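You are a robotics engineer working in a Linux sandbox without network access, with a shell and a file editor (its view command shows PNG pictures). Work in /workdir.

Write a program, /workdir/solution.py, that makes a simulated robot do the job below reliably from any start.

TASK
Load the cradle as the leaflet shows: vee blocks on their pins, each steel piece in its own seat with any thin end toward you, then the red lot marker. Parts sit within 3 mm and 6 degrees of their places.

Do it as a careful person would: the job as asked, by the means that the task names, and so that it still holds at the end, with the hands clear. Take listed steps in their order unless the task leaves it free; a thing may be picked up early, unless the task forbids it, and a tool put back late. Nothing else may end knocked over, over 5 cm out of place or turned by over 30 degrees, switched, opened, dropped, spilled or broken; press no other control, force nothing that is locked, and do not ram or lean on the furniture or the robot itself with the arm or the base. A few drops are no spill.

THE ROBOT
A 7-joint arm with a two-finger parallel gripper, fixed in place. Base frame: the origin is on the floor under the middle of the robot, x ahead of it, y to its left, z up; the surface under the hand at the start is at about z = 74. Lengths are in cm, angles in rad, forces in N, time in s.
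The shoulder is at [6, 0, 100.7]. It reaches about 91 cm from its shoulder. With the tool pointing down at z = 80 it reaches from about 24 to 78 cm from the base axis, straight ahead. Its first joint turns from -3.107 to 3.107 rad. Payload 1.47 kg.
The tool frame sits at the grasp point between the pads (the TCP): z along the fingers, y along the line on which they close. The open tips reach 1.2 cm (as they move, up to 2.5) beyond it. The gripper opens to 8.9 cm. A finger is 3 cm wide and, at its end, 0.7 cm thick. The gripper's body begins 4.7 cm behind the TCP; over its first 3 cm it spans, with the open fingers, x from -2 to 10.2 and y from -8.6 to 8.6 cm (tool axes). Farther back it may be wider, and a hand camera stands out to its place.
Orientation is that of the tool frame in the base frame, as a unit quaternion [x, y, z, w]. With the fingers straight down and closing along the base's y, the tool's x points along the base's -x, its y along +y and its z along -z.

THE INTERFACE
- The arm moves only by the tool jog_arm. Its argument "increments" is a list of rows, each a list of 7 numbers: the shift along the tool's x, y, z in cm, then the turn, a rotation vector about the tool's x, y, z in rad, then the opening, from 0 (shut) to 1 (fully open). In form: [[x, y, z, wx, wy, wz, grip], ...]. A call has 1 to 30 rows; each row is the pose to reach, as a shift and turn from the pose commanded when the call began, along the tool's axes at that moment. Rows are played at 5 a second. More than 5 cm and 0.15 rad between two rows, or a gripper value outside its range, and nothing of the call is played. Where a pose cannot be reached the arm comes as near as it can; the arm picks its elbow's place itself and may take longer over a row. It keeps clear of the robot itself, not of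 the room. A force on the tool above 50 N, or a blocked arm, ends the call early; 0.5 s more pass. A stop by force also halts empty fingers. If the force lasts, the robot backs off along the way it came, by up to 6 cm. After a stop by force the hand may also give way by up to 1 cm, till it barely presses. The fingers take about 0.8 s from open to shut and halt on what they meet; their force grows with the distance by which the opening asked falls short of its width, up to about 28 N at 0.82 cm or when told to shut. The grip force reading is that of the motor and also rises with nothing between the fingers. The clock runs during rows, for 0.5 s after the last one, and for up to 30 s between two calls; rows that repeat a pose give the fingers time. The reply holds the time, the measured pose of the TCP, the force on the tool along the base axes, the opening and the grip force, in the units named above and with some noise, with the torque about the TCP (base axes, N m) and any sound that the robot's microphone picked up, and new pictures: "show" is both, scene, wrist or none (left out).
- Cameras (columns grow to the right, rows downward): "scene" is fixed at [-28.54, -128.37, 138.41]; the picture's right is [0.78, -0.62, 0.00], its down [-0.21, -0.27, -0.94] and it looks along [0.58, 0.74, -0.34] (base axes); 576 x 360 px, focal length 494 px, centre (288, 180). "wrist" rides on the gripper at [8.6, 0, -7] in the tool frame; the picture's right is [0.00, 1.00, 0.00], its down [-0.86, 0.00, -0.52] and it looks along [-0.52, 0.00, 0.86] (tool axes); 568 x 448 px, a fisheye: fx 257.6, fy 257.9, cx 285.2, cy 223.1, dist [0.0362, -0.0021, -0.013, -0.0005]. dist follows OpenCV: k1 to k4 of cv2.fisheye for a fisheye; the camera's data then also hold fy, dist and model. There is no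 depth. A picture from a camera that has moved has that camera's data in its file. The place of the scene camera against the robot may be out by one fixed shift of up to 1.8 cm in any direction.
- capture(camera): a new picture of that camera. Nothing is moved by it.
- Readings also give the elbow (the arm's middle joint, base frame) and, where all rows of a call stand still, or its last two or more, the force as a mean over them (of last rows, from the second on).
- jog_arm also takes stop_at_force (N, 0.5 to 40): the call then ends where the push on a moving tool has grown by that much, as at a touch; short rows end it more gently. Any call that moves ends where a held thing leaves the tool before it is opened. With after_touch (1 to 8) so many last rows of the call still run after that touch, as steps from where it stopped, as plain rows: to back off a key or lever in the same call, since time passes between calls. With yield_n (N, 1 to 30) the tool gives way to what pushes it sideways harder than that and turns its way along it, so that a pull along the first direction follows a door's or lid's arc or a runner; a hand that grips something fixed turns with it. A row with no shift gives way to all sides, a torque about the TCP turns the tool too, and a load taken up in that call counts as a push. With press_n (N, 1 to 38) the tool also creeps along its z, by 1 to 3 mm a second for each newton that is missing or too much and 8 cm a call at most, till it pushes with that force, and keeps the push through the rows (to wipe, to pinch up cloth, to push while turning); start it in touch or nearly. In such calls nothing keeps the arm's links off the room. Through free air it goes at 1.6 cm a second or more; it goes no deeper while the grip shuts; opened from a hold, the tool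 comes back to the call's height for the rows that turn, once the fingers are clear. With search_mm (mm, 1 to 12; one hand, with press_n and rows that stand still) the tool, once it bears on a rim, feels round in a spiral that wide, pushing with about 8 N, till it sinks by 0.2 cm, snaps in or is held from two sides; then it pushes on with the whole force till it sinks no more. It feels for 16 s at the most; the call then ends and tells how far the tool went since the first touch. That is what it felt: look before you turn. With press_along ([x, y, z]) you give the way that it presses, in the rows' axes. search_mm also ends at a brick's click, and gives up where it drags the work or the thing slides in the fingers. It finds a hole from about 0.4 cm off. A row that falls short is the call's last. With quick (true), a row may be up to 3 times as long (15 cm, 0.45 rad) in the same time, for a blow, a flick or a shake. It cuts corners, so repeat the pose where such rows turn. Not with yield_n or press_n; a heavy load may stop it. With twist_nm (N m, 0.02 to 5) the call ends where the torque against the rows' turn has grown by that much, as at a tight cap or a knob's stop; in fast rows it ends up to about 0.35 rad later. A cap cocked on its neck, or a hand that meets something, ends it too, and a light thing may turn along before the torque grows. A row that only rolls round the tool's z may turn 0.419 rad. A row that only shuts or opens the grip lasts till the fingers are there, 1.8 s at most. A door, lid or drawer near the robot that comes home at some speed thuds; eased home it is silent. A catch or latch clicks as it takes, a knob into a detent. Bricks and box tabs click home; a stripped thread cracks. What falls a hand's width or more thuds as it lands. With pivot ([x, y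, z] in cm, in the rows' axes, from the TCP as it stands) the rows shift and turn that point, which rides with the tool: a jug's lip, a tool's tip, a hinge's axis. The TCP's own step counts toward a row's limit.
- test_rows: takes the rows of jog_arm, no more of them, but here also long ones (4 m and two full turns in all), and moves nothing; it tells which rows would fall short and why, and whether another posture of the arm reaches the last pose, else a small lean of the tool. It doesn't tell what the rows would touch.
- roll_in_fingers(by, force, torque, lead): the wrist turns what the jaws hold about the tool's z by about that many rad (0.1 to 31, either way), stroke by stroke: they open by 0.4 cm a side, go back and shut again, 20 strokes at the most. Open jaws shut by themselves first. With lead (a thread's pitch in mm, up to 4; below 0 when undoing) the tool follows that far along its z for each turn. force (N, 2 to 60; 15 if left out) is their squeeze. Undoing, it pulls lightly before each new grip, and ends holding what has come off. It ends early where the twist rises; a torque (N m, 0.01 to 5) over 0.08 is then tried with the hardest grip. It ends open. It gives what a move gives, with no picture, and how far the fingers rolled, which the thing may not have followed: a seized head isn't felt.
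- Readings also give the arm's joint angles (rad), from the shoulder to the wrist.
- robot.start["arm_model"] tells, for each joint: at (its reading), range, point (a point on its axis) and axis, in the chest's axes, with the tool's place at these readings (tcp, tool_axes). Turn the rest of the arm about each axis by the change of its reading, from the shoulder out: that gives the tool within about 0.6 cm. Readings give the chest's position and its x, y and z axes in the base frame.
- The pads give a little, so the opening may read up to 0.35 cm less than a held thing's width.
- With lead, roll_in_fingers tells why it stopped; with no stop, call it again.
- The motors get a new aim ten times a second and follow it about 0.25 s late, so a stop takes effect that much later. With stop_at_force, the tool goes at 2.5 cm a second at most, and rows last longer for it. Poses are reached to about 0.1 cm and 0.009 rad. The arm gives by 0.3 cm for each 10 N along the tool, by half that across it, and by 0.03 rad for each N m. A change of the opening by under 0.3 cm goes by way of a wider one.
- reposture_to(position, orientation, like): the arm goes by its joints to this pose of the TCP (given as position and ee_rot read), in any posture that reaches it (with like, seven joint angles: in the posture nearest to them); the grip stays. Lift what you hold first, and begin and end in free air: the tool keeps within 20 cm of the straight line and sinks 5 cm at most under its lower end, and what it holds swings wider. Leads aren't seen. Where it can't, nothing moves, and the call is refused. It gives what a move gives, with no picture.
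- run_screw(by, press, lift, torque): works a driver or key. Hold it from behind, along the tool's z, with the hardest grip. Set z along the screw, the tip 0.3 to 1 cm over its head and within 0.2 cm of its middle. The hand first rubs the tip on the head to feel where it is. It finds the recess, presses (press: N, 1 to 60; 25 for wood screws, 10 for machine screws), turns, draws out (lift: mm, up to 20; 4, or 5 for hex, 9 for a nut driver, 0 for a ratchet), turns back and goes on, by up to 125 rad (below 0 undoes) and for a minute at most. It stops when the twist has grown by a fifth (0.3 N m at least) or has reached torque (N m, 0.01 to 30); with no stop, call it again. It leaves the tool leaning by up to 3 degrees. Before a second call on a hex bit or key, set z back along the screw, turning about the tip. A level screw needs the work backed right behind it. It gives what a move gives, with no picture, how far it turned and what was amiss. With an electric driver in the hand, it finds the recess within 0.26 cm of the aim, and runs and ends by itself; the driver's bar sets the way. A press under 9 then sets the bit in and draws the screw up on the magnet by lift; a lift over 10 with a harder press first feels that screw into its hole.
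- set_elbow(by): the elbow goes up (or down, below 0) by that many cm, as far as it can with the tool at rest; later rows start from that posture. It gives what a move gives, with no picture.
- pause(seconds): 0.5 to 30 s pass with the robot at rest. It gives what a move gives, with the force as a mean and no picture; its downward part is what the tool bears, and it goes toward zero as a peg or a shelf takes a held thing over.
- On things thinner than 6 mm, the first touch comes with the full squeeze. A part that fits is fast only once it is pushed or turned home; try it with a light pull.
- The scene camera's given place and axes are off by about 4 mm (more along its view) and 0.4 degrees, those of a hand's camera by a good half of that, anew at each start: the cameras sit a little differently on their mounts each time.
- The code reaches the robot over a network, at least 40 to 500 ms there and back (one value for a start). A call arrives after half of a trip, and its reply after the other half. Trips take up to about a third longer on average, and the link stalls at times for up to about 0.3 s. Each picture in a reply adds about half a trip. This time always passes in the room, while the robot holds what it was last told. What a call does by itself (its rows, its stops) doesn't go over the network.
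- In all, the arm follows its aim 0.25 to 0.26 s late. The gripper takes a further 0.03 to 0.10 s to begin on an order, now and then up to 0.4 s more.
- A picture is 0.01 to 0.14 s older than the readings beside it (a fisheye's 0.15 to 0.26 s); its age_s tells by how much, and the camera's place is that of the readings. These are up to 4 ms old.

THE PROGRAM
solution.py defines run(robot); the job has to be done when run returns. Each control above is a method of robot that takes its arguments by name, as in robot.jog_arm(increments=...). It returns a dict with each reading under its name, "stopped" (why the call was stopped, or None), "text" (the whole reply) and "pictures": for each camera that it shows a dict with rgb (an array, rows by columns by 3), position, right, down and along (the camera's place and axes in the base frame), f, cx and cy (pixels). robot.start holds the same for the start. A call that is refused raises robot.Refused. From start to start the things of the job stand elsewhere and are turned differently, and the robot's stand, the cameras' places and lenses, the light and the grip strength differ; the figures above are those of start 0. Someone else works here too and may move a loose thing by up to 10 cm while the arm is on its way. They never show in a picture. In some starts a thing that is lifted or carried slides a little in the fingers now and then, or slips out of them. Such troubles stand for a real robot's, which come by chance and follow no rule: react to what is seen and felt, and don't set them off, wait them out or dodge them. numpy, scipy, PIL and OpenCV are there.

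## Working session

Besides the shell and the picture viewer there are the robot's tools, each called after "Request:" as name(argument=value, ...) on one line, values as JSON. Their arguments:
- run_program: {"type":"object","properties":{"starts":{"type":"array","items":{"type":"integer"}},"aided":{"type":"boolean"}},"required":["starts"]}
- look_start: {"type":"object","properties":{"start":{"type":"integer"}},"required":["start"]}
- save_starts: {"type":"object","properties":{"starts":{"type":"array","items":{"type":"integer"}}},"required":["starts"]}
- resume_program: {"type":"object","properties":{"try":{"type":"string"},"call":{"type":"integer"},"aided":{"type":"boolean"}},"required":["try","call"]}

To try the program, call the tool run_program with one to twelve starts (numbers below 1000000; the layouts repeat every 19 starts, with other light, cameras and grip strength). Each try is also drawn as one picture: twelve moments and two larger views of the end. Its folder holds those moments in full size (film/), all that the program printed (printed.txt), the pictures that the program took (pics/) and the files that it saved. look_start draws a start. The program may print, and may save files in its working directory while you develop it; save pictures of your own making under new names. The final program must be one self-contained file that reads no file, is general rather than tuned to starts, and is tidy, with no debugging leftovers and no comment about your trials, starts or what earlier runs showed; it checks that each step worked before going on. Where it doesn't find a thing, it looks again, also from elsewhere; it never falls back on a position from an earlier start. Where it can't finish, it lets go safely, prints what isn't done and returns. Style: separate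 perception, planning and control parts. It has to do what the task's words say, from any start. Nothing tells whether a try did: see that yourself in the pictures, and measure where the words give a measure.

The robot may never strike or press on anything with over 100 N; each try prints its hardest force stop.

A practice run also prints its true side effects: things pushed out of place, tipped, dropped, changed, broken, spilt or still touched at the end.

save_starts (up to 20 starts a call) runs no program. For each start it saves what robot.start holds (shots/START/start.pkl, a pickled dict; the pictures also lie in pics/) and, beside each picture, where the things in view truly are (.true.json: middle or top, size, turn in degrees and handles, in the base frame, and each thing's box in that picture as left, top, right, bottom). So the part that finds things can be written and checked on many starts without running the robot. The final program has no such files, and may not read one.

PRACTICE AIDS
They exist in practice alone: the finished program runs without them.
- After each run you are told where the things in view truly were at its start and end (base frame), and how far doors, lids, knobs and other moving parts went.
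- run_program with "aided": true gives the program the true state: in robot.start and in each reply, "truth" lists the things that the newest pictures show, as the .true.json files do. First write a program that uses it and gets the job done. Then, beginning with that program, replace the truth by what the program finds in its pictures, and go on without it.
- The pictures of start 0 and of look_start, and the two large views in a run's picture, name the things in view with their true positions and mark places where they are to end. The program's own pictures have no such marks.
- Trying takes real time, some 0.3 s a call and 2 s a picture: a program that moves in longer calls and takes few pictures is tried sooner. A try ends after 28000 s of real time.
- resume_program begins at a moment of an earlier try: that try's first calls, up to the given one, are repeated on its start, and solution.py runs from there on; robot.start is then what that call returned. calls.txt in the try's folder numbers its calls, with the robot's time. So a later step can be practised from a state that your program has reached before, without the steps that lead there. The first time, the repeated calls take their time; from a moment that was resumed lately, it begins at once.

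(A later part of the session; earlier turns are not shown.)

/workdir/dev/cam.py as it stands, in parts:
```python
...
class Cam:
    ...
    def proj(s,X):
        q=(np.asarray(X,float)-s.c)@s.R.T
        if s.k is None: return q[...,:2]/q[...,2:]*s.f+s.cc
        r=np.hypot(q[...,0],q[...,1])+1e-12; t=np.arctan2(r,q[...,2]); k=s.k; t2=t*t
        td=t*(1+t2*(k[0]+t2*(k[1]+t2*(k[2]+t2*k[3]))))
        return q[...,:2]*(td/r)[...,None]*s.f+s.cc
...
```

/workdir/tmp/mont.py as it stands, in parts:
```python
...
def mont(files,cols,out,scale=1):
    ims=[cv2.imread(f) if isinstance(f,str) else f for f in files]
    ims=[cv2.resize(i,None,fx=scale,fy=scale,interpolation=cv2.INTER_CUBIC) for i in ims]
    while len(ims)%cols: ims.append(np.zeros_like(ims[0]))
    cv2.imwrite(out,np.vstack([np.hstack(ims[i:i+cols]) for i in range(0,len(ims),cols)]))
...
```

Request:
run_program(starts=[10,11,12,13,14,15,16,18], aided=true)

```text
start 10: the program ran to its end; ended at 42 s after 16 calls; force stops 0; side effects: none; picture: runs/008_start10/film.png
truly, at the start (base frame, cm): low vee block middle [27.2, 1.2, 75.3], turned 77.0 degrees; low vee block middle [63.6, -13.3, 75.3], turned -59.0 degrees; low vee block middle [79.3, 7.7, 75.3], turned -32.0 degrees; low vee block middle [67.7, 5.0, 75.3], turned 176.0 degrees; low vee block middle [57.4, 13.8, 75.3], turned -147.0 degrees; low vee block middle [32.7, -2.7, 75.3], turned 163.0 degrees; low vee block middle [51.4, 2.7, 75.3], turned 16.0 degrees; high vee block middle [37.9, 22.5, 75.6], turned -16.0 degrees; high vee block middle [69.6, 21.5, 75.6], turned 56.0 degrees; low vee block middle [58.9, -0.4, 75.3], turned 109.0 degrees; lot marker middle [39.8, -6.9, 76.2], turned -26.0 degrees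; dark round blank middle [33.2, -37.7, 75.4], turned 163.0 degrees; bright round blank middle [43.8, -63.0, 75.3], turned 95.0 degrees; rusty stepped blank middle [65.0, -51.5, 75.5], turned 13.0 degrees; rusty stepped blank middle [30.9, -23.6, 75.5], turned -131.0 degrees; flanged shaft middle [53.8, -43.7, 75.4], turned 91.0 degrees
truly, at the end (base frame, cm): low vee block middle [27.2, 1.2, 75.3], turned 77.0 degrees; low vee block middle [63.6, -13.3, 75.3], turned -59.0 degrees; low vee block middle [67.7, 5.0, 75.3], turned 176.0 degrees; low vee block middle [57.4, 13.8, 75.3], turned -147.0 degrees; low vee block middle [32.7, -2.7, 75.3], turned 163.0 degrees; low vee block middle [51.4, 2.7, 75.3], turned 16.0 degrees; high vee block middle [37.9, 22.5, 75.6], turned -16.0 degrees; high vee block middle [69.6, 21.5, 75.6], turned 56.0 degrees; low vee block middle [58.9, -0.4, 75.3], turned 109.0 degrees; lot marker middle [39.8, -6.9, 76.2], turned -26.0 degrees; dark round blank middle [33.2, -37.7, 75.4], turned 163.0 degrees; bright round blank middle [43.8, -63.0, 75.3], turned 95.0 degrees; rusty stepped blank middle [65.0, -51.5, 75.5], turned 13.0 degrees; rusty stepped blank middle [30.9, -23.6, 75.5], turned -131.0 degrees; flanged shaft middle [53.8, -43.7, 75.4], turned 91.0 degrees; leaflet middle [77.4, -21.3, 87.3], turned -89.0 degrees
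(np.float32(0.9734849), np.float64(49.60000000000004), np.float64(-20.79999999999916), np.float64(0.0))
[0.546, -0.637, -0.49, 2.311, -0.44, 0.988, 0.346]
[0.447, -0.609, -0.419, 2.314, -0.367, 0.965, 0.29] [-0.08017494  0.0930035  -0.01      ]

start 11: the program ran to its end; ended at 44 s after 16 calls; force stops 0; side effects: none; picture: runs/008_start11/film.png
truly, at the start (base frame, cm): low vee block middle [68.7, 18.8, 75.3], turned 114.0 degrees; low vee block middle [58.2, 16.4, 75.3], turned -75.0 degrees; low vee block middle [68.6, -0.2, 75.3], turned 19.0 degrees; low vee block middle [83.0, 32.2, 75.3], turned 53.0 degrees; low vee block middle [47.6, 27.9, 75.3], turned 3.0 degrees; low vee block middle [66.7, 12.2, 75.3], turned 170.0 degrees; low vee block middle [52.7, 21.7, 75.3], turned -68.0 degrees; high vee block middle [42.1, 11.3, 75.6], turned -14.0 degrees; high vee block middle [46.6, 1.4, 75.6], turned 33.0 degrees; low vee block middle [41.3, 20.8, 75.3], turned 10.0 degrees; lot marker middle [51.6, 33.4, 76.2], turned -14.0 degrees; dark round blank middle [47.1, -49.9, 76.6], turned -178.0 degrees; bright round blank middle [45.8, -39.6, 75.9], turned -98.0 degrees; rusty stepped blank middle [69.0, -36.6, 75.5], turned -11.0 degrees; rusty stepped blank middle [36.6, -26.1, 75.5], turned 171.0 degrees; flanged shaft middle [53.8, -32.5, 75.4], turned 85.0 degrees
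truly, at the end (base frame, cm): low vee block middle [68.7, 18.8, 75.3], turned 114.0 degrees; low vee block middle [58.2, 16.4, 75.3], turned -75.0 degrees; low vee block middle [68.6, -0.2, 75.3], turned 19.0 degrees; low vee block middle [47.6, 27.9, 75.3], turned 3.0 degrees; low vee block middle [66.7, 12.2, 75.3], turned 170.0 degrees; low vee block middle [52.7, 21.7, 75.3], turned -68.0 degrees; high vee block middle [42.1, 11.3, 75.6], turned -14.0 degrees; high vee block middle [46.6, 1.4, 75.6], turned 33.0 degrees; low vee block middle [41.3, 20.8, 75.3], turned 10.0 degrees; lot marker middle [51.6, 33.4, 76.2], turned -14.0 degrees; dark round blank middle [47.1, -49.9, 76.6], turned -178.0 degrees; bright round blank middle [45.8, -39.6, 75.9], turned -98.0 degrees; rusty stepped blank middle [69.0, -36.6, 75.5], turned -11.0 degrees; rusty stepped blank middle [36.6, -26.1, 75.5], turned 171.0 degrees; flanged shaft middle [53.8, -32.5, 75.4], turned 85.0 degrees; leaflet middle [87.8, -12.0, 87.3], turned -85.0 degrees
(np.float32(0.961411), np.float64(58.80000000000004), np.float64(-11.199999999999022), np.float64(0.0))
[-0.014, -0.548, -0.068, 2.328, -0.056, 0.911, 0.042]
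[-0.014, -0.548, -0.068, 2.327, -0.056, 0.911, 0.042] [-0.04017494 -0.0069965  -0.02      ]

start 12: the program ran to its end; ended at 47 s after 16 calls; force stops 0; side effects: none; picture: runs/008_start12/film.png
truly, at the start (base frame, cm): low vee block middle [64.4, 18.5, 75.3], turned -56.0 degrees; low vee block middle [43.9, -0.8, 75.3], turned 45.0 degrees; low vee block middle [51.0, 12.2, 75.3], turned 39.0 degrees; low vee block middle [69.8, 7.1, 75.3], turned -78.0 degrees; low vee block middle [71.8, 27.1, 75.3], turned 78.0 degrees; low vee block middle [63.5, 11.1, 75.3], turned 62.0 degrees; low vee block middle [47.6, -23.7, 75.3], turned -143.0 degrees; high vee block middle [80.2, 10.3, 75.6], turned -34.0 degrees; high vee block middle [40.5, 13.0, 75.6], turned 52.0 degrees; low vee block middle [57.2, 19.1, 75.3], turned 56.0 degrees; lot marker middle [54.3, 25.9, 76.2], turned 152.0 degrees; dark round blank middle [75.8, -47.5, 75.4], turned 11.0 degrees; bright round blank middle [39.0, -19.2, 75.3], turned -170.0 degrees; rusty stepped blank middle [70.4, -42.5, 75.5], turned -151.0 degrees; rusty stepped blank middle [43.9, -59.7, 76.3], turned -161.0 degrees; flanged shaft middle [44.0, -37.6, 75.4], turned -108.0 degrees
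truly, at the end (base frame, cm): low vee block middle [64.4, 18.5, 75.3], turned -56.0 degrees; low vee block middle [43.9, -0.8, 75.3], turned 45.0 degrees; low vee block middle [51.0, 12.2, 75.3], turned 39.0 degrees; low vee block middle [69.8, 7.1, 75.3], turned -78.0 degrees; low vee block middle [71.8, 27.1, 75.3], turned 78.0 degrees; low vee block middle [63.5, 11.1, 75.3], turned 62.0 degrees; low vee block middle [47.6, -23.7, 75.3], turned -143.0 degrees; high vee block middle [80.2, 10.3, 75.6], turned -34.0 degrees; high vee block middle [40.5, 13.0, 75.6], turned 52.0 degrees; low vee block middle [57.2, 19.1, 75.3], turned 56.0 degrees; lot marker middle [54.3, 25.9, 76.2], turned 152.0 degrees; dark round blank middle [75.8, -47.5, 75.4], turned 11.0 degrees; bright round blank middle [39.0, -19.2, 75.3], turned -170.0 degrees; rusty stepped blank middle [70.4, -42.5, 75.5], turned -151.0 degrees; rusty stepped blank middle [43.9, -59.7, 76.3], turned -161.0 degrees; flanged shaft middle [44.0, -37.6, 75.4], turned -108.0 degrees
(np.float32(0.97727275), np.float64(58.80000000000004), np.float64(-15.599999999999085), np.float64(0.0))
[-0.038, -0.543, -0.051, 2.323, -0.037, 0.913, 0.026]
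[-0.038, -0.543, -0.051, 2.323, -0.037, 0.913, 0.028] [ 0.03982506 -0.0569965   0.03      ]

start 13: the program ran to its end; ended at 49 s after 16 calls; force stops 0; side effects: none; picture: runs/008_start13/film.png
truly, at the start (base frame, cm): low vee block middle [59.2, 32.2, 75.3], turned 108.0 degrees; low vee block middle [44.5, 20.0, 75.3], turned 81.0 degrees; low vee block middle [34.2, 34.9, 75.3], turned -99.0 degrees; low vee block middle [55.4, 43.1, 75.3], turned -96.0 degrees; low vee block middle [49.1, 54.4, 75.3], turned -119.0 degrees; low vee block middle [64.3, 49.4, 75.3], turned 70.0 degrees; low vee block middle [64.0, 23.0, 75.3], turned 80.0 degrees; high vee block middle [39.1, 28.3, 75.6], turned -145.0 degrees; high vee block middle [74.9, 39.3, 75.6], turned 40.0 degrees; low vee block middle [47.1, 34.0, 75.3], turned 158.0 degrees; lot marker middle [42.4, 13.0, 76.2], turned -38.0 degrees; dark round blank middle [62.5, -1.5, 75.4], turned 175.0 degrees; bright round blank middle [40.0, -30.8, 76.7], turned 14.0 degrees; rusty stepped blank middle [35.8, -10.5, 75.5], turned -55.0 degrees; rusty stepped blank middle [32.9, 6.6, 75.5], turned 164.0 degrees; flanged shaft middle [64.1, -31.2, 75.8], turned -72.0 degrees
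truly, at the end (base frame, cm): low vee block middle [59.2, 32.2, 75.3], turned 108.0 degrees; low vee block middle [44.5, 20.0, 75.3], turned 81.0 degrees; low vee block middle [34.2, 34.9, 75.3], turned -99.0 degrees; low vee block middle [55.4, 43.1, 75.3], turned -96.0 degrees; low vee block middle [49.1, 54.4, 75.3], turned -119.0 degrees; low vee block middle [64.3, 49.4, 75.3], turned 70.0 degrees; low vee block middle [64.0, 23.0, 75.3], turned 80.0 degrees; high vee block middle [39.1, 28.3, 75.6], turned -145.0 degrees; high vee block middle [74.9, 39.3, 75.6], turned 40.0 degrees; low vee block middle [47.1, 34.0, 75.3], turned 158.0 degrees; lot marker middle [42.4, 13.0, 76.2], turned -38.0 degrees; dark round blank middle [62.5, -1.5, 75.4], turned 175.0 degrees; bright round blank middle [40.0, -30.8, 76.7], turned 14.0 degrees; rusty stepped blank middle [35.8, -10.5, 75.5], turned -55.0 degrees; rusty stepped blank middle [32.9, 6.6, 75.5], turned 164.0 degrees; flanged shaft middle [64.1, -31.2, 75.8], turned -72.0 degrees
(np.float32(0.9453125), np.float64(54.00000000000004), np.float64(9.200000000001268), np.float64(0.0))
[0.016, -0.55, -0.089, 2.328, -0.075, 0.911, 0.063]
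[0.016, -0.55, -0.089, 2.328, -0.075, 0.911, 0.063] [-0.04017494  0.1530035  -0.03      ]

start 14: the program ran to its end; ended at 43 s after 16 calls; force stops 0; side effects: none; picture: runs/008_start14/film.png
truly, at the start (base frame, cm): low vee block middle [45.9, 15.8, 75.3], turned 5.0 degrees; low vee block middle [69.0, 21.3, 75.3], turned -29.0 degrees; low vee block middle [82.6, 17.3, 75.3], turned 53.0 degrees; low vee block middle [44.8, 37.1, 75.3], turned 116.0 degrees; low vee block middle [58.3, 39.3, 75.3], turned 117.0 degrees; low vee block middle [54.5, 6.7, 75.3], turned 117.0 degrees; low vee block middle [76.2, 29.7, 75.3], turned -166.0 degrees; high vee block middle [53.7, 25.7, 75.6], turned 16.0 degrees; high vee block middle [75.6, 14.4, 75.6], turned 164.0 degrees; low vee block middle [65.2, 29.2, 75.3], turned 89.0 degrees; lot marker middle [47.6, -3.5, 76.2], turned -71.0 degrees; dark round blank middle [70.4, -28.2, 75.4], turned -94.0 degrees; bright round blank middle [51.0, -24.6, 75.3], turned 49.0 degrees; rusty stepped blank middle [80.8, -43.7, 75.5], turned 118.0 degrees; rusty stepped blank middle [50.1, -51.7, 75.7], turned -17.0 degrees; flanged shaft middle [58.6, -40.8, 76.6], turned 0.0 degrees
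truly, at the end (base frame, cm): low vee block middle [45.9, 15.8, 75.3], turned 5.0 degrees; low vee block middle [69.0, 21.3, 75.3], turned -29.0 degrees; low vee block middle [82.6, 17.3, 75.3], turned 53.0 degrees; low vee block middle [44.8, 37.1, 75.3], turned 116.0 degrees; low vee block middle [58.3, 39.3, 75.3], turned 117.0 degrees; low vee block middle [54.5, 6.7, 75.3], turned 117.0 degrees; low vee block middle [76.2, 29.7, 75.3], turned -166.0 degrees; high vee block middle [53.7, 25.7, 75.6], turned 16.0 degrees; high vee block middle [75.6, 14.4, 75.6], turned 164.0 degrees; low vee block middle [65.2, 29.2, 75.3], turned 89.0 degrees; lot marker middle [47.6, -3.5, 76.2], turned -71.0 degrees; dark round blank middle [70.4, -28.2, 75.4], turned -94.0 degrees; bright round blank middle [51.0, -24.6, 75.3], turned 49.0 degrees; rusty stepped blank middle [80.8, -43.7, 75.5], turned 118.0 degrees; rusty stepped blank middle [50.1, -51.7, 75.7], turned -17.0 degrees; flanged shaft middle [58.6, -40.8, 76.6], turned 0.0 degrees
(np.float32(0.9723011), np.float64(64.80000000000004), np.float64(-5.999999999998948), np.float64(0.0))
[-0.026, -0.546, -0.061, 2.327, -0.049, 0.911, 0.035]
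[-0.026, -0.546, -0.061, 2.327, -0.049, 0.911, 0.033] [-0.01017494 -0.1069965  -0.04      ]

start 15: the program ran to its end; ended at 46 s after 16 calls; force stops 0; side effects: none; picture: runs/008_start15/film.png
truly, at the start (base frame, cm): low vee block middle [64.8, 6.8, 75.3], turned 133.0 degrees; low vee block middle [52.7, 17.1, 75.3], turned 124.0 degrees; low vee block middle [37.7, 39.4, 75.3], turned -158.0 degrees; low vee block middle [64.0, -0.4, 75.3], turned -80.0 degrees; low vee block middle [40.4, -6.7, 75.3], turned -62.0 degrees; low vee block middle [62.1, 32.2, 75.3], turned -144.0 degrees; low vee block middle [43.7, 37.1, 75.3], turned 75.0 degrees; high vee block middle [40.4, 11.7, 75.6], turned -20.0 degrees; high vee block middle [44.0, 23.8, 75.6], turned 131.0 degrees; low vee block middle [34.1, 24.7, 75.3], turned 86.0 degrees; lot marker middle [35.6, 1.7, 76.2], turned -39.0 degrees; dark round blank middle [55.3, -38.5, 76.8], turned 0.0 degrees; bright round blank middle [40.8, -26.4, 75.3], turned 82.0 degrees; rusty stepped blank middle [69.3, -36.7, 75.5], turned 23.0 degrees; rusty stepped blank middle [61.9, -26.7, 75.7], turned -178.0 degrees; flanged shaft middle [49.1, -38.3, 76.6], turned 0.0 degrees
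truly, at the end (base frame, cm): low vee block middle [64.8, 6.8, 75.3], turned 133.0 degrees; low vee block middle [52.7, 17.1, 75.3], turned 124.0 degrees; low vee block middle [37.7, 39.4, 75.3], turned -158.0 degrees; low vee block middle [64.0, -0.4, 75.3], turned -80.0 degrees; low vee block middle [40.4, -6.7, 75.3], turned -62.0 degrees; low vee block middle [62.1, 32.2, 75.3], turned -144.0 degrees; low vee block middle [43.7, 37.1, 75.3], turned 75.0 degrees; high vee block middle [40.4, 11.7, 75.6], turned -20.0 degrees; high vee block middle [44.0, 23.8, 75.6], turned 131.0 degrees; low vee block middle [34.1, 24.7, 75.3], turned 86.0 degrees; lot marker middle [35.6, 1.7, 76.2], turned -39.0 degrees; dark round blank middle [55.3, -38.5, 76.8], turned 0.0 degrees; bright round blank middle [40.8, -26.4, 75.3], turned 82.0 degrees; rusty stepped blank middle [69.3, -36.7, 75.5], turned 23.0 degrees; rusty stepped blank middle [61.9, -26.7, 75.7], turned -178.0 degrees; flanged shaft middle [49.1, -38.3, 76.6], turned 0.0 degrees
(np.float32(0.9547822), np.float64(54.00000000000004), np.float64(-5.999999999998948), np.float64(0.0))
[-0.787, -0.651, 0.52, 2.309, 0.469, 0.995, -0.361]
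[-0.342, -0.559, 0.19, 2.328, 0.161, 0.916, -0.12] [-0.01017494 -0.0169965  -0.04      ]

start 16: the program ran to its end; ended at 45 s after 16 calls; force stops 0; side effects: none; picture: runs/008_start16/film.png
truly, at the start (base frame, cm): low vee block middle [39.1, 9.6, 75.3], turned 110.0 degrees; low vee block middle [42.6, 23.7, 75.3], turned -179.0 degrees; low vee block middle [31.9, 13.4, 75.3], turned 51.0 degrees; low vee block middle [50.8, 7.9, 75.3], turned 50.0 degrees; low vee block middle [28.3, -2.2, 75.3], turned -123.0 degrees; low vee block middle [49.0, 14.4, 75.3], turned 89.0 degrees; low vee block middle [35.2, -26.2, 75.3], turned 71.0 degrees; high vee block middle [73.3, 8.3, 75.6], turned -7.0 degrees; high vee block middle [68.2, 20.9, 75.6], turned -63.0 degrees; low vee block middle [57.8, -11.4, 75.3], turned 143.0 degrees; lot marker middle [43.8, 15.4, 76.2], turned -103.0 degrees; dark round blank middle [58.1, -35.8, 75.4], turned -10.0 degrees; bright round blank middle [28.8, -33.4, 75.3], turned -174.0 degrees; rusty stepped blank middle [61.6, -65.4, 75.5], turned 104.0 degrees; rusty stepped blank middle [71.4, -47.8, 75.5], turned -95.0 degrees; flanged shaft middle [36.8, -37.6, 75.4], turned 161.0 degrees
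truly, at the end (base frame, cm): low vee block middle [39.1, 9.6, 75.3], turned 110.0 degrees; low vee block middle [42.6, 23.7, 75.3], turned -179.0 degrees; low vee block middle [31.9, 13.4, 75.3], turned 51.0 degrees; low vee block middle [50.8, 7.9, 75.3], turned 50.0 degrees; low vee block middle [28.3, -2.2, 75.3], turned -123.0 degrees; low vee block middle [49.0, 14.4, 75.3], turned 89.0 degrees; low vee block middle [35.2, -26.2, 75.3], turned 71.0 degrees; high vee block middle [73.3, 8.3, 75.6], turned -7.0 degrees; high vee block middle [68.2, 20.9, 75.6], turned -63.0 degrees; low vee block middle [57.8, -11.4, 75.3], turned 143.0 degrees; lot marker middle [43.8, 15.4, 76.2], turned -103.0 degrees; dark round blank middle [58.1, -35.8, 75.4], turned -10.0 degrees; bright round blank middle [28.8, -33.4, 75.3], turned -174.0 degrees; rusty stepped blank middle [61.6, -65.4, 75.5], turned 104.0 degrees; rusty stepped blank middle [71.4, -47.8, 75.5], turned -95.0 degrees; flanged shaft middle [36.8, -37.6, 75.4], turned 161.0 degrees
(np.float32(0.9679675), np.float64(49.20000000000003), np.float64(-20.399999999999153), np.float64(0.0))
[0.04, -0.548, -0.11, 2.325, -0.091, 0.915, 0.075]
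[0.04, -0.546, -0.11, 2.325, -0.091, 0.915, 0.075] [ 0.00982506 -0.0269965  -0.04      ]

start 18: the program ran to its end; ended at 44 s after 16 calls; force stops 0; side effects: none; picture: runs/008_start18/film.png
truly, at the start (base frame, cm): low vee block middle [48.1, 15.2, 75.3], turned -158.0 degrees; low vee block middle [27.9, -6.3, 75.3], turned -173.0 degrees; low vee block middle [36.5, 21.3, 75.3], turned 86.0 degrees; low vee block middle [46.4, 33.7, 75.3], turned -76.0 degrees; low vee block middle [63.9, 17.7, 75.3], turned -96.0 degrees; low vee block middle [33.7, -0.5, 75.3], turned -34.0 degrees; low vee block middle [71.0, 29.8, 75.3], turned 117.0 degrees; high vee block middle [61.9, 4.7, 75.6], turned -125.0 degrees; high vee block middle [31.5, -12.3, 75.6], turned 30.0 degrees; low vee block middle [29.7, 7.5, 75.3], turned 53.0 degrees; lot marker middle [59.6, -2.5, 76.2], turned 30.0 degrees; dark round blank middle [51.6, -47.7, 76.8], turned 8.0 degrees; bright round blank middle [47.3, -58.6, 75.7], turned -1.0 degrees; rusty stepped blank middle [63.1, -47.0, 76.0], turned -83.0 degrees; rusty stepped blank middle [39.5, -50.7, 76.9], turned 8.0 degrees; flanged shaft middle [36.3, -22.6, 75.4], turned 146.0 degrees
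truly, at the end (base frame, cm): low vee block middle [48.1, 15.2, 75.3], turned -158.0 degrees; low vee block middle [27.9, -6.3, 75.3], turned -173.0 degrees; low vee block middle [36.5, 21.3, 75.3], turned 86.0 degrees; low vee block middle [46.4, 33.7, 75.3], turned -76.0 degrees; low vee block middle [63.9, 17.7, 75.3], turned -96.0 degrees; low vee block middle [33.7, -0.5, 75.3], turned -34.0 degrees; high vee block middle [61.9, 4.7, 75.6], turned -125.0 degrees; high vee block middle [31.5, -12.3, 75.6], turned 30.0 degrees; low vee block middle [29.7, 7.5, 75.3], turned 53.0 degrees; lot marker middle [59.6, -2.5, 76.2], turned 30.0 degrees; dark round blank middle [51.6, -47.7, 76.8], turned 8.0 degrees; bright round blank middle [47.3, -58.6, 75.7], turned -1.0 degrees; rusty stepped blank middle [63.1, -47.0, 76.0], turned -83.0 degrees; rusty stepped blank middle [39.5, -50.7, 76.9], turned 8.0 degrees; flanged shaft middle [36.3, -22.6, 75.4], turned 146.0 degrees; leaflet middle [76.0, -9.0, 87.3], turned -90.0 degrees
(np.float32(0.9737216), np.float64(48.80000000000003), np.float64(-10.799999999999017), np.float64(0.0))
[-0.85, -0.663, 0.562, 2.295, 0.504, 1.021, -0.389]
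[-0.518, -0.578, 0.326, 2.314, 0.272, 0.946, -0.209] [-0.01017494 -0.0969965   0.04      ]
```

```bash
cd /workdir; mkdir -p data; for s in $(seq 0 18); do cp runs/00[678]_start$s/shots.pkl data/s$s.pkl; done; cd dev; cat > t2.py <<'E'
from cam import *; import pickle,sys; sys.path.append('../tmp'); from mont import mont
ims=[];ims2=[]
for s in range(19):
    b,st,sh=pickle.load(open(f'../data/s{s}.pkl','rb'))
    th={(t['name'],tuple(t['centre'])):t for n,r in sh for t in r['truth']}
    c,sn=np.cos(b[3]),np.sin(b[3]); F=np.array([[c,-sn,0],[sn,c,0],[0,0,1]]); O=np.array([b[1],b[2],74])
    print(s,np.round(O[:2],1),[(t['name'],((np.array(t['centre'])-O)@F).round(1).tolist(),round(t['yaw']-np.degrees(b[3])),t['size']) for t in th.values() if not any(k in t['name'] for k in('vee','marker','blank','shaft'))])
    ims.append(cv2.rotate(sh[7][1]['pictures']['wrist']['rgb'][70:330,0:150,::-1].copy(),cv2.ROTATE_90_CLOCKWISE))
    ims2.append(sh[5][1]['pictures']['wrist']['rgb'][:380,40:520,::-1].copy())
mont(ims,5,'../tmp/m1.png',1.2); mont(ims2,4,'../tmp/m2.png',1)
E
python3 t2.py
```

```text
0 [ 59.2 -10.8] []
1 [ 59.2 -11.2] []
2 [ 50.  -25.6] []
3 [ 49.2 -15.6] []
4 [ 59.6 -16. ] []
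5 [44.8 19.6] []
6 [ 54.  -20.4] [('notched board', [-7.0, -33.8, 0.9], -7, [31.4, 14.4, 1.9]), ('leaflet', [20.8, 3.7, 13.3], -90, [42.0, 19.3, 26.5])]
7 [ 54.  -10.4] [('notched board', [-4.9, -33.1, 0.9], 0, [31.4, 14.4, 1.9]), ('leaflet', [24.2, 0.7, 13.3], -91, [42.0, 19.3, 26.5])]
8 [ 58.8 -11.2] []
9 [ 54.  -20.8] [('notched board', [-5.5, -34.0, 0.9], 8, [31.4, 14.4, 1.9]), ('leaflet', [28.2, 5.3, 13.3], -88, [42.0, 19.3, 26.5])]
10 [ 49.6 -20.8] []
11 [ 58.8 -11.2] []
12 [ 58.8 -15.6] []
13 [54.   9.2] []
14 [64.8 -6. ] []
15 [54. -6.] []
16 [ 49.2 -20.4] [('notched board', [2.0, -36.7, 0.9], 8, [31.4, 14.4, 1.9]), ('leaflet', [25.5, 4.3, 13.3], -92, [42.0, 19.3, 26.5])]
17 [53.6 23.6] [('notched board', [-6.1, -36.5, 0.9], 2, [31.4, 14.4, 1.9]), ('leaflet', [28.8, 2.2, 13.3], -83, [42.0, 19.3, 26.5])]
18 [ 48.8 -10.8] []
```

View /workdir/tmp/m1.png

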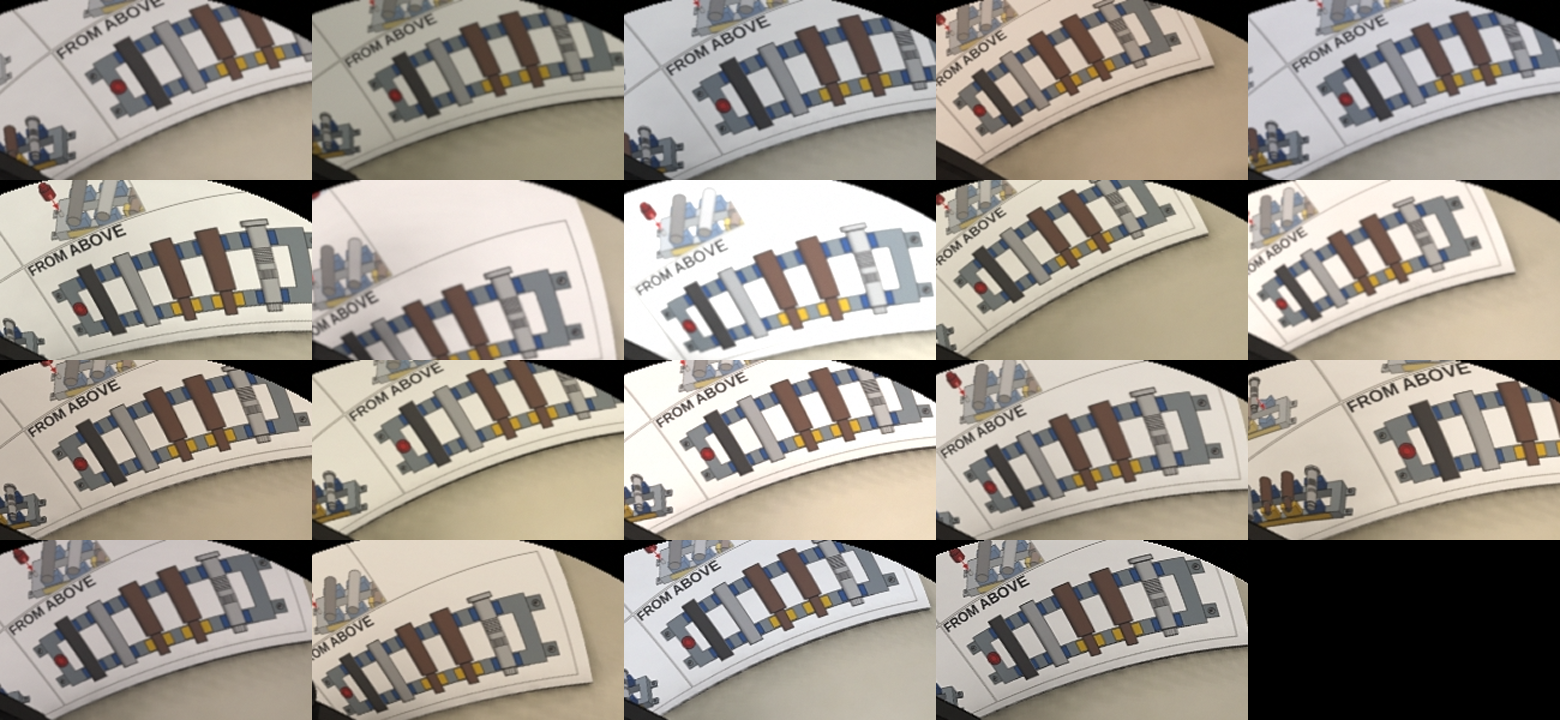

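View /workdir/tmp/m2.png

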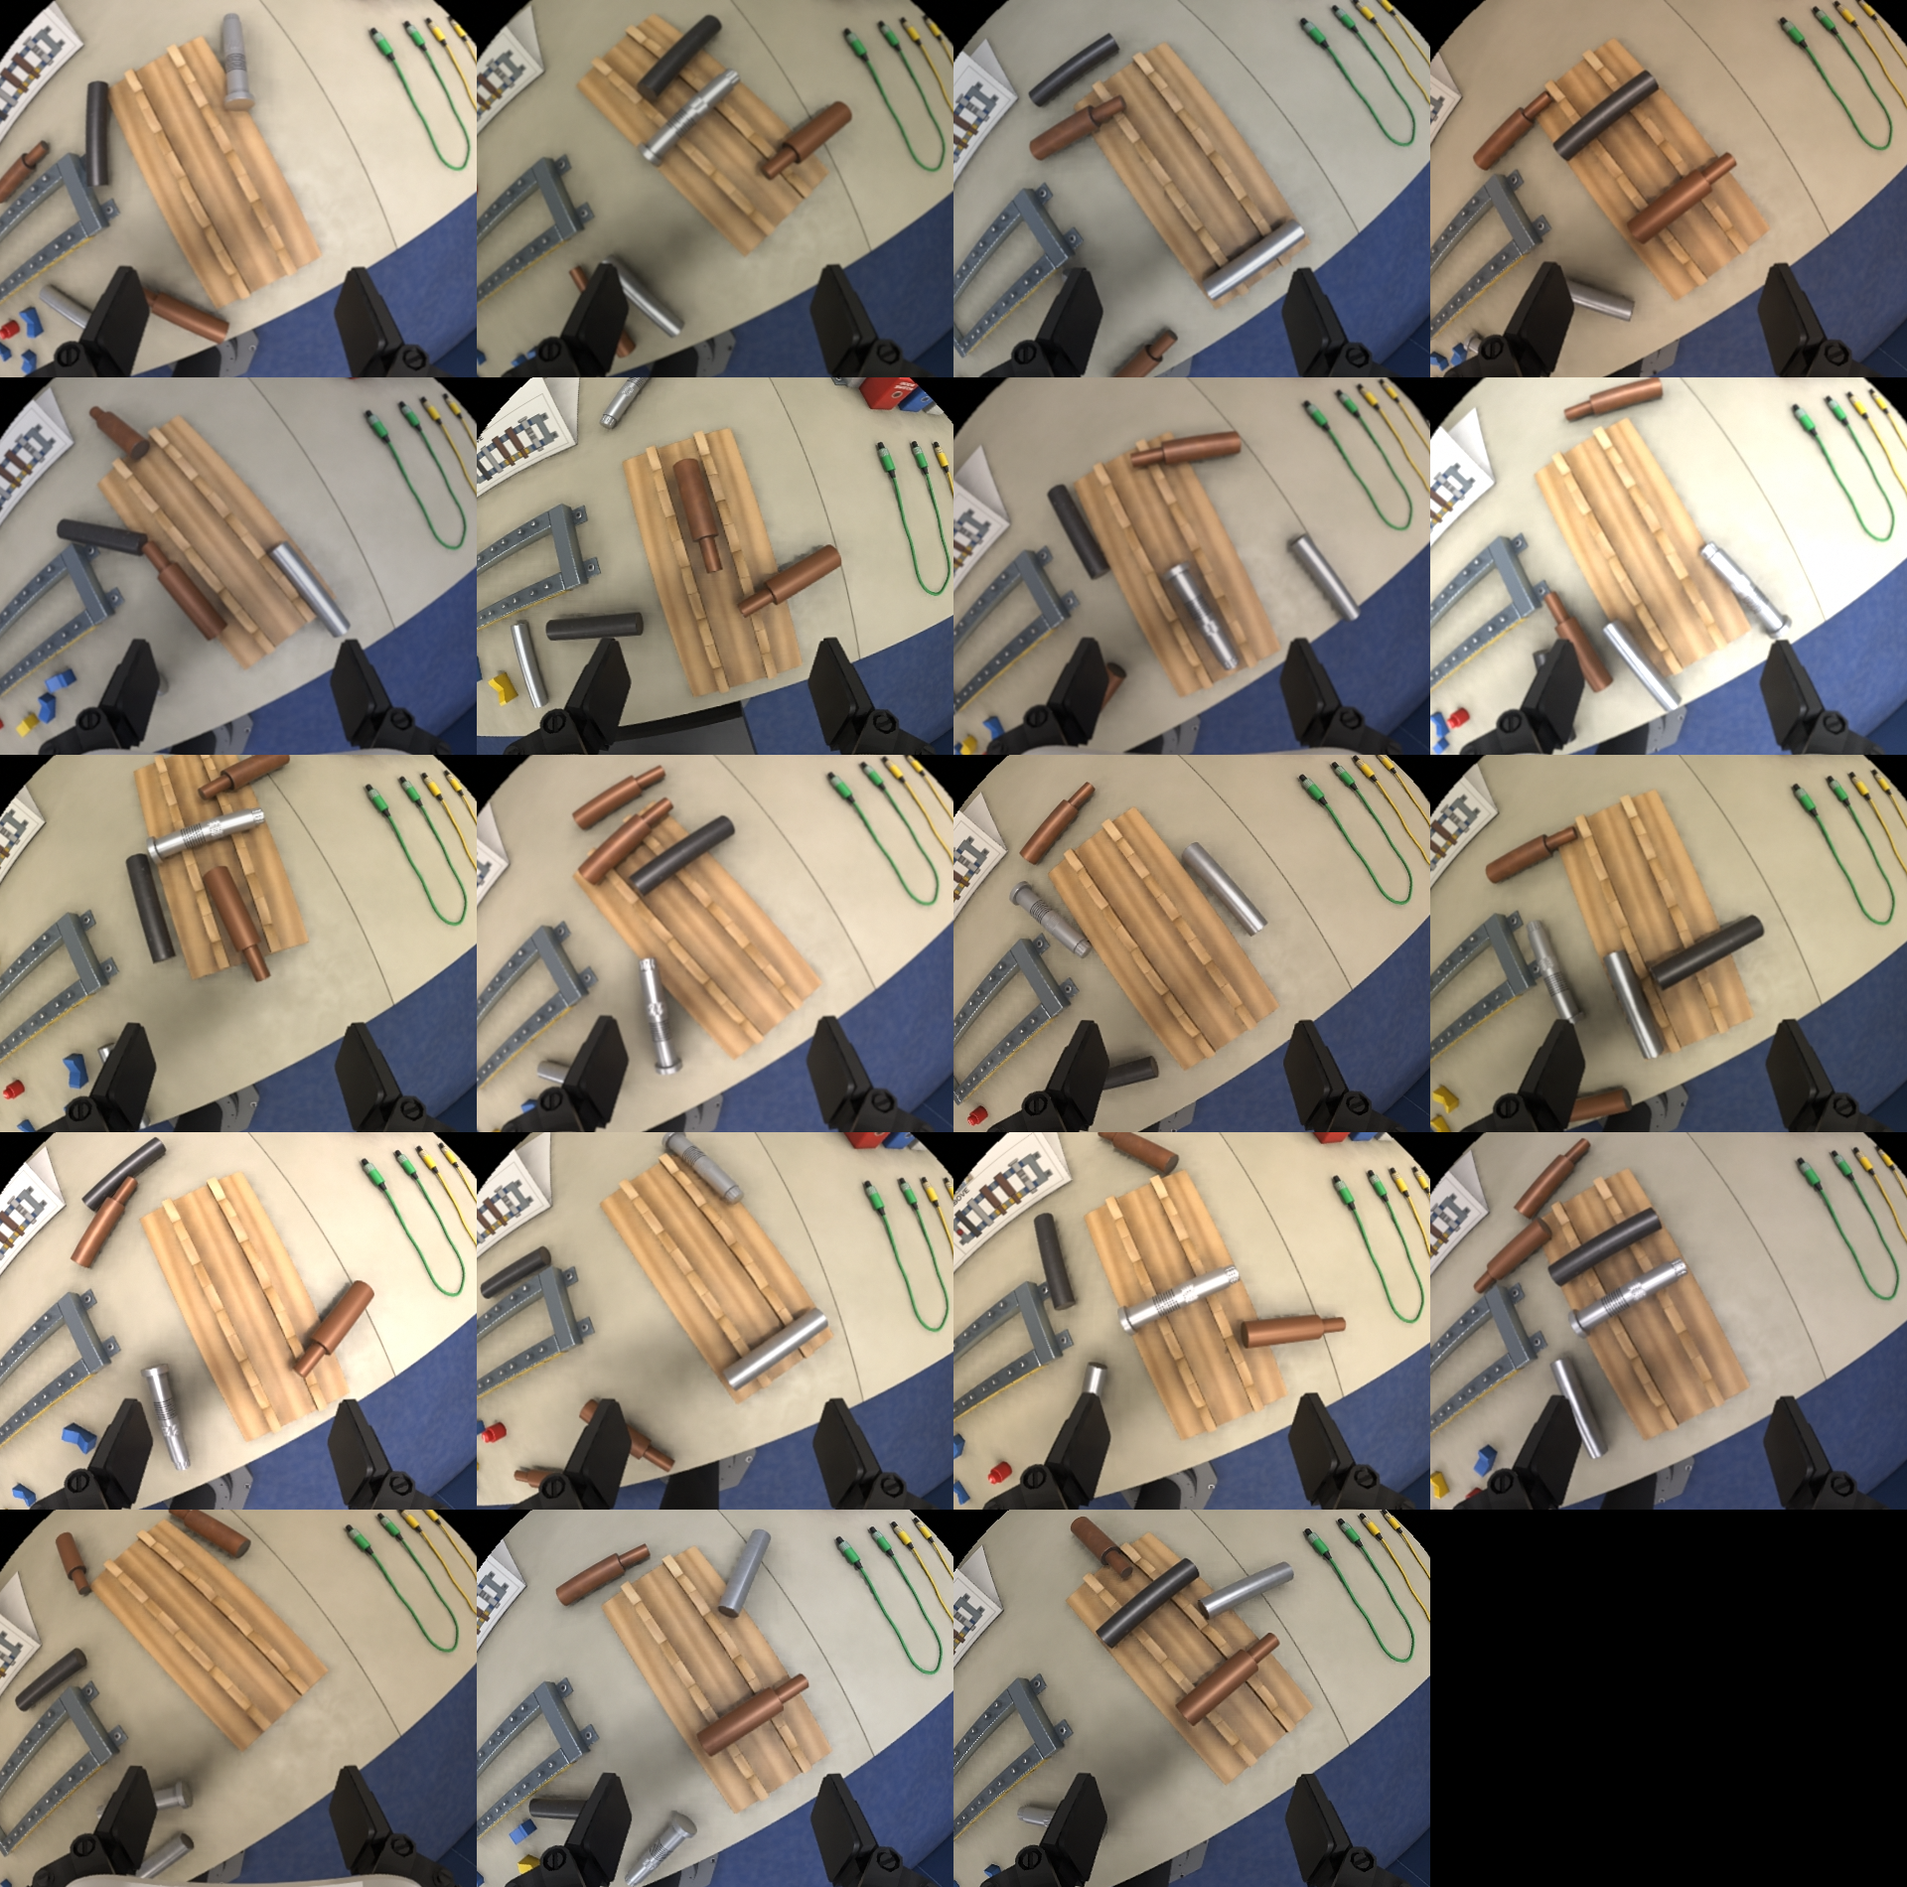

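```bash
cd /workdir; mkdir -p src; cat > dev/t3.py <<'E'
from cam import *; import pickle,sys
# colour statistics per class, relative to the table
rng=np.random.default_rng(0)
D={k:[] for k in('low','hig','lot','dar','bri','rus','fla','not','tab','cra','lea')}
for s in range(19):
    b,st,sh=pickle.load(open(f'../data/s{s}.pkl','rb'))
    th={(t['name'],tuple(t['centre'])):t for n,r in sh for t in r['truth']}
    c_,sn=np.cos(b[3]),np.sin(b[3]); F=np.array([[c_,-sn,0],[sn,c_,0],[0,0,1]]); O=np.array([b[1],b[2],74])
    out=[]
    for n,r in sh:
        c=Cam(r['pictures']['wrist']); im=cv2.GaussianBlur(c.rgb.astype(np.float32),(0,0),0.7)+4
        def samp(X):
            uv=c.proj(X); ok=(uv[:,1]>2)&(uv[:,1]<262)&(np.hypot(uv[:,0]-285,uv[:,1]-223)<262); uv=uv[ok].round().astype(int); return im[uv[:,1],uv[:,0]]
        t=np.log(samp(O+np.c_[rng.uniform(-23,14,3000),rng.uniform(-50,48,3000),np.zeros(3000)]@F.T))
        m=np.median(t-t[:,1:2],0)+np.median(t[:,1]); out.append([m[0]-m[1],m[2]-m[1],np.exp(m[1])])
        if n=='over': continue
        X=O+np.c_[rng.uniform(-23,10,1500),rng.uniform(-22,48,1500),np.zeros(1500)]@F.T
        ok=np.ones(len(X),bool); L=(X-O)@F; ok&=~((abs(L[:,0])<10)&(abs(L[:,1])<24))
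        for t in th.values(): ok&=np.linalg.norm(X[:,:2]-t['centre'][:2],axis=1)>10
        D['tab'].append(np.log(samp(X[ok]))-m)
        D['cra'].append(np.log(samp(O+np.c_[rng.choice([-4.2,4.2],50),rng.uniform(-16,16,50),np.full(50,2.4)]@F.T))-m)
        for t in th.values():
            k=t['name'][:3]; a=np.radians(t['yaw']); R=np.array([[np.cos(a),-np.sin(a),0],[np.sin(a),np.cos(a),0],[0,0,1]])
            if k=='lea' or np.linalg.norm(c.c-t['centre'])>40: continue
            N=200 if k=='not' else 40
            D[k].append(np.log(samp(t['centre']+(rng.uniform(-.25,.25,(N,3))*t['size'])@R.T))-m)
    out=np.array(out); print(s,out.mean(0).round(3),out.std(0).round(3))
col=dict(low=(255,0,0),hig=(0,200,200),lot=(0,0,255),dar=(0,0,0),bri=(255,0,255),rus=(0,80,160),fla=(200,150,0),tab=(0,200,0),cra=(150,150,150))
col['not']=(0,165,255)
I=np.full((800,1800,3),255,np.uint8)
for k in('cra','not','low','hig','lot','rus','fla','bri','dar','tab'):
    v=np.vstack(D[k]); v=v[rng.permutation(len(v))[:3000]]; a=v[:,0]-v[:,1]; bb=v[:,2]-v[:,1]
    print(k,'a',np.percentile(a,[3,50,97]).round(2),'b',np.percentile(bb,[3,50,97]).round(2),'g',np.percentile(v[:,1],[3,50,97]).round(2))
    for x,y,g in zip(a,bb,v[:,1]):
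        cv2.circle(I,(int(350+x*500),int(400-y*500)),1,col[k],-1) if x<1.2 else 0
        if abs(y)<.4: cv2.circle(I,(int(1400+y*1000),int(200-g*300)),1,col[k],-1)
cv2.imwrite('../tmp/m1.png',I)
E
cd dev; python3 t3.py
```

```text
0 [ 6.10000e-02 -1.06000e-01  1.55013e+02] [3.0000e-03 8.0000e-03 1.1861e+01]
1 [ 4.4000e-02 -1.6600e-01  1.3766e+02] [3.000e-03 6.000e-03 7.297e+00]
2 [ 1.80000e-02 -6.90000e-02  1.52025e+02] [3.000e-03 9.000e-03 8.484e+00]
3 [ 1.2300e-01 -1.7600e-01  1.5207e+02] [3.0000e-03 7.0000e-03 1.0119e+01]
4 [ 3.10000e-02 -5.20000e-02  1.42714e+02] [3.000e-03 8.000e-03 8.308e+00]
5 [ 4.40000e-02 -1.47000e-01  1.43257e+02] [2.000e-03 6.000e-03 1.088e+01]
6 [ 6.80000e-02 -1.11000e-01  1.48172e+02] [2.0000e-03 8.0000e-03 1.5225e+01]
7 [ 2.00000e-02 -8.60000e-02  2.27074e+02] [8.0000e-03 1.2000e-02 1.2612e+01]
8 [ 6.20000e-02 -1.72000e-01  1.49736e+02] [2.000e-03 7.000e-03 8.885e+00]
9 [ 7.40000e-02 -1.28000e-01  1.72736e+02] [2.0000e-03 7.0000e-03 1.2525e+01]
10 [ 8.70000e-02 -1.61000e-01  1.43608e+02] [3.000e-03 8.000e-03 8.081e+00]
11 [ 6.70000e-02 -1.89000e-01  1.66418e+02] [3.0000e-03 7.0000e-03 1.8331e+01]
12 [ 7.50000e-02 -1.21000e-01  1.85728e+02] [3.0000e-03 8.0000e-03 1.5536e+01]
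13 [ 6.70000e-02 -1.41000e-01  1.57506e+02] [2.0000e-03 7.0000e-03 1.1162e+01]
14 [ 8.30000e-02 -1.71000e-01  1.59327e+02] [2.0000e-03 7.0000e-03 1.2617e+01]
15 [ 6.40000e-02 -9.70000e-02  1.40053e+02] [2.0000e-03 8.0000e-03 1.0416e+01]
16 [ 8.70000e-02 -1.69000e-01  1.48392e+02] [5.0000e-03 1.1000e-02 1.1654e+01]
17 [ 2.70000e-02 -6.90000e-02  1.64295e+02] [3.00e-03 8.00e-03 8.02e+00]
18 [ 4.70000e-02 -1.15000e-01  1.46657e+02] [3.00e-03 8.00e-03 9.35e+00]
cra a [-0.12 -0.11 -0.05] b [0.1  0.17 0.19] g [-0.75 -0.3   0.48]
not a [-0.    0.16  0.32] b [-0.38 -0.18  0.09] g [-1.03 -0.08  0.13]
low a [-0.61 -0.49 -0.31] b [0.47 0.59 0.65] g [-1.   -0.52 -0.19]
hig a [0.03 0.16 0.21] b [-1.73 -1.27 -0.73] g [-0.49  0.01  0.31]
lot a [0.52 1.13 1.44] b [-0.12  0.02  0.1 ] g [-1.88 -1.33 -0.38]
rus a [0.22 0.31 0.37] b [-0.25 -0.14 -0.06] g [-1.08 -0.55 -0.04]
fla a [-0.08 -0.04  0.03] b [0.01 0.13 0.17] g [-0.6  -0.02  0.48]
bri a [-0.08 -0.05 -0.  ] b [0.04 0.13 0.17] g [-0.43  0.07  0.5 ]
dar a [-0.03 -0.02  0.05] b [-0.    0.12  0.14] g [-1.26 -0.8  -0.06]
tab a [-0.01  0.    0.01] b [-0.03 -0.    0.03] g [-0.23  0.03  0.28]
```

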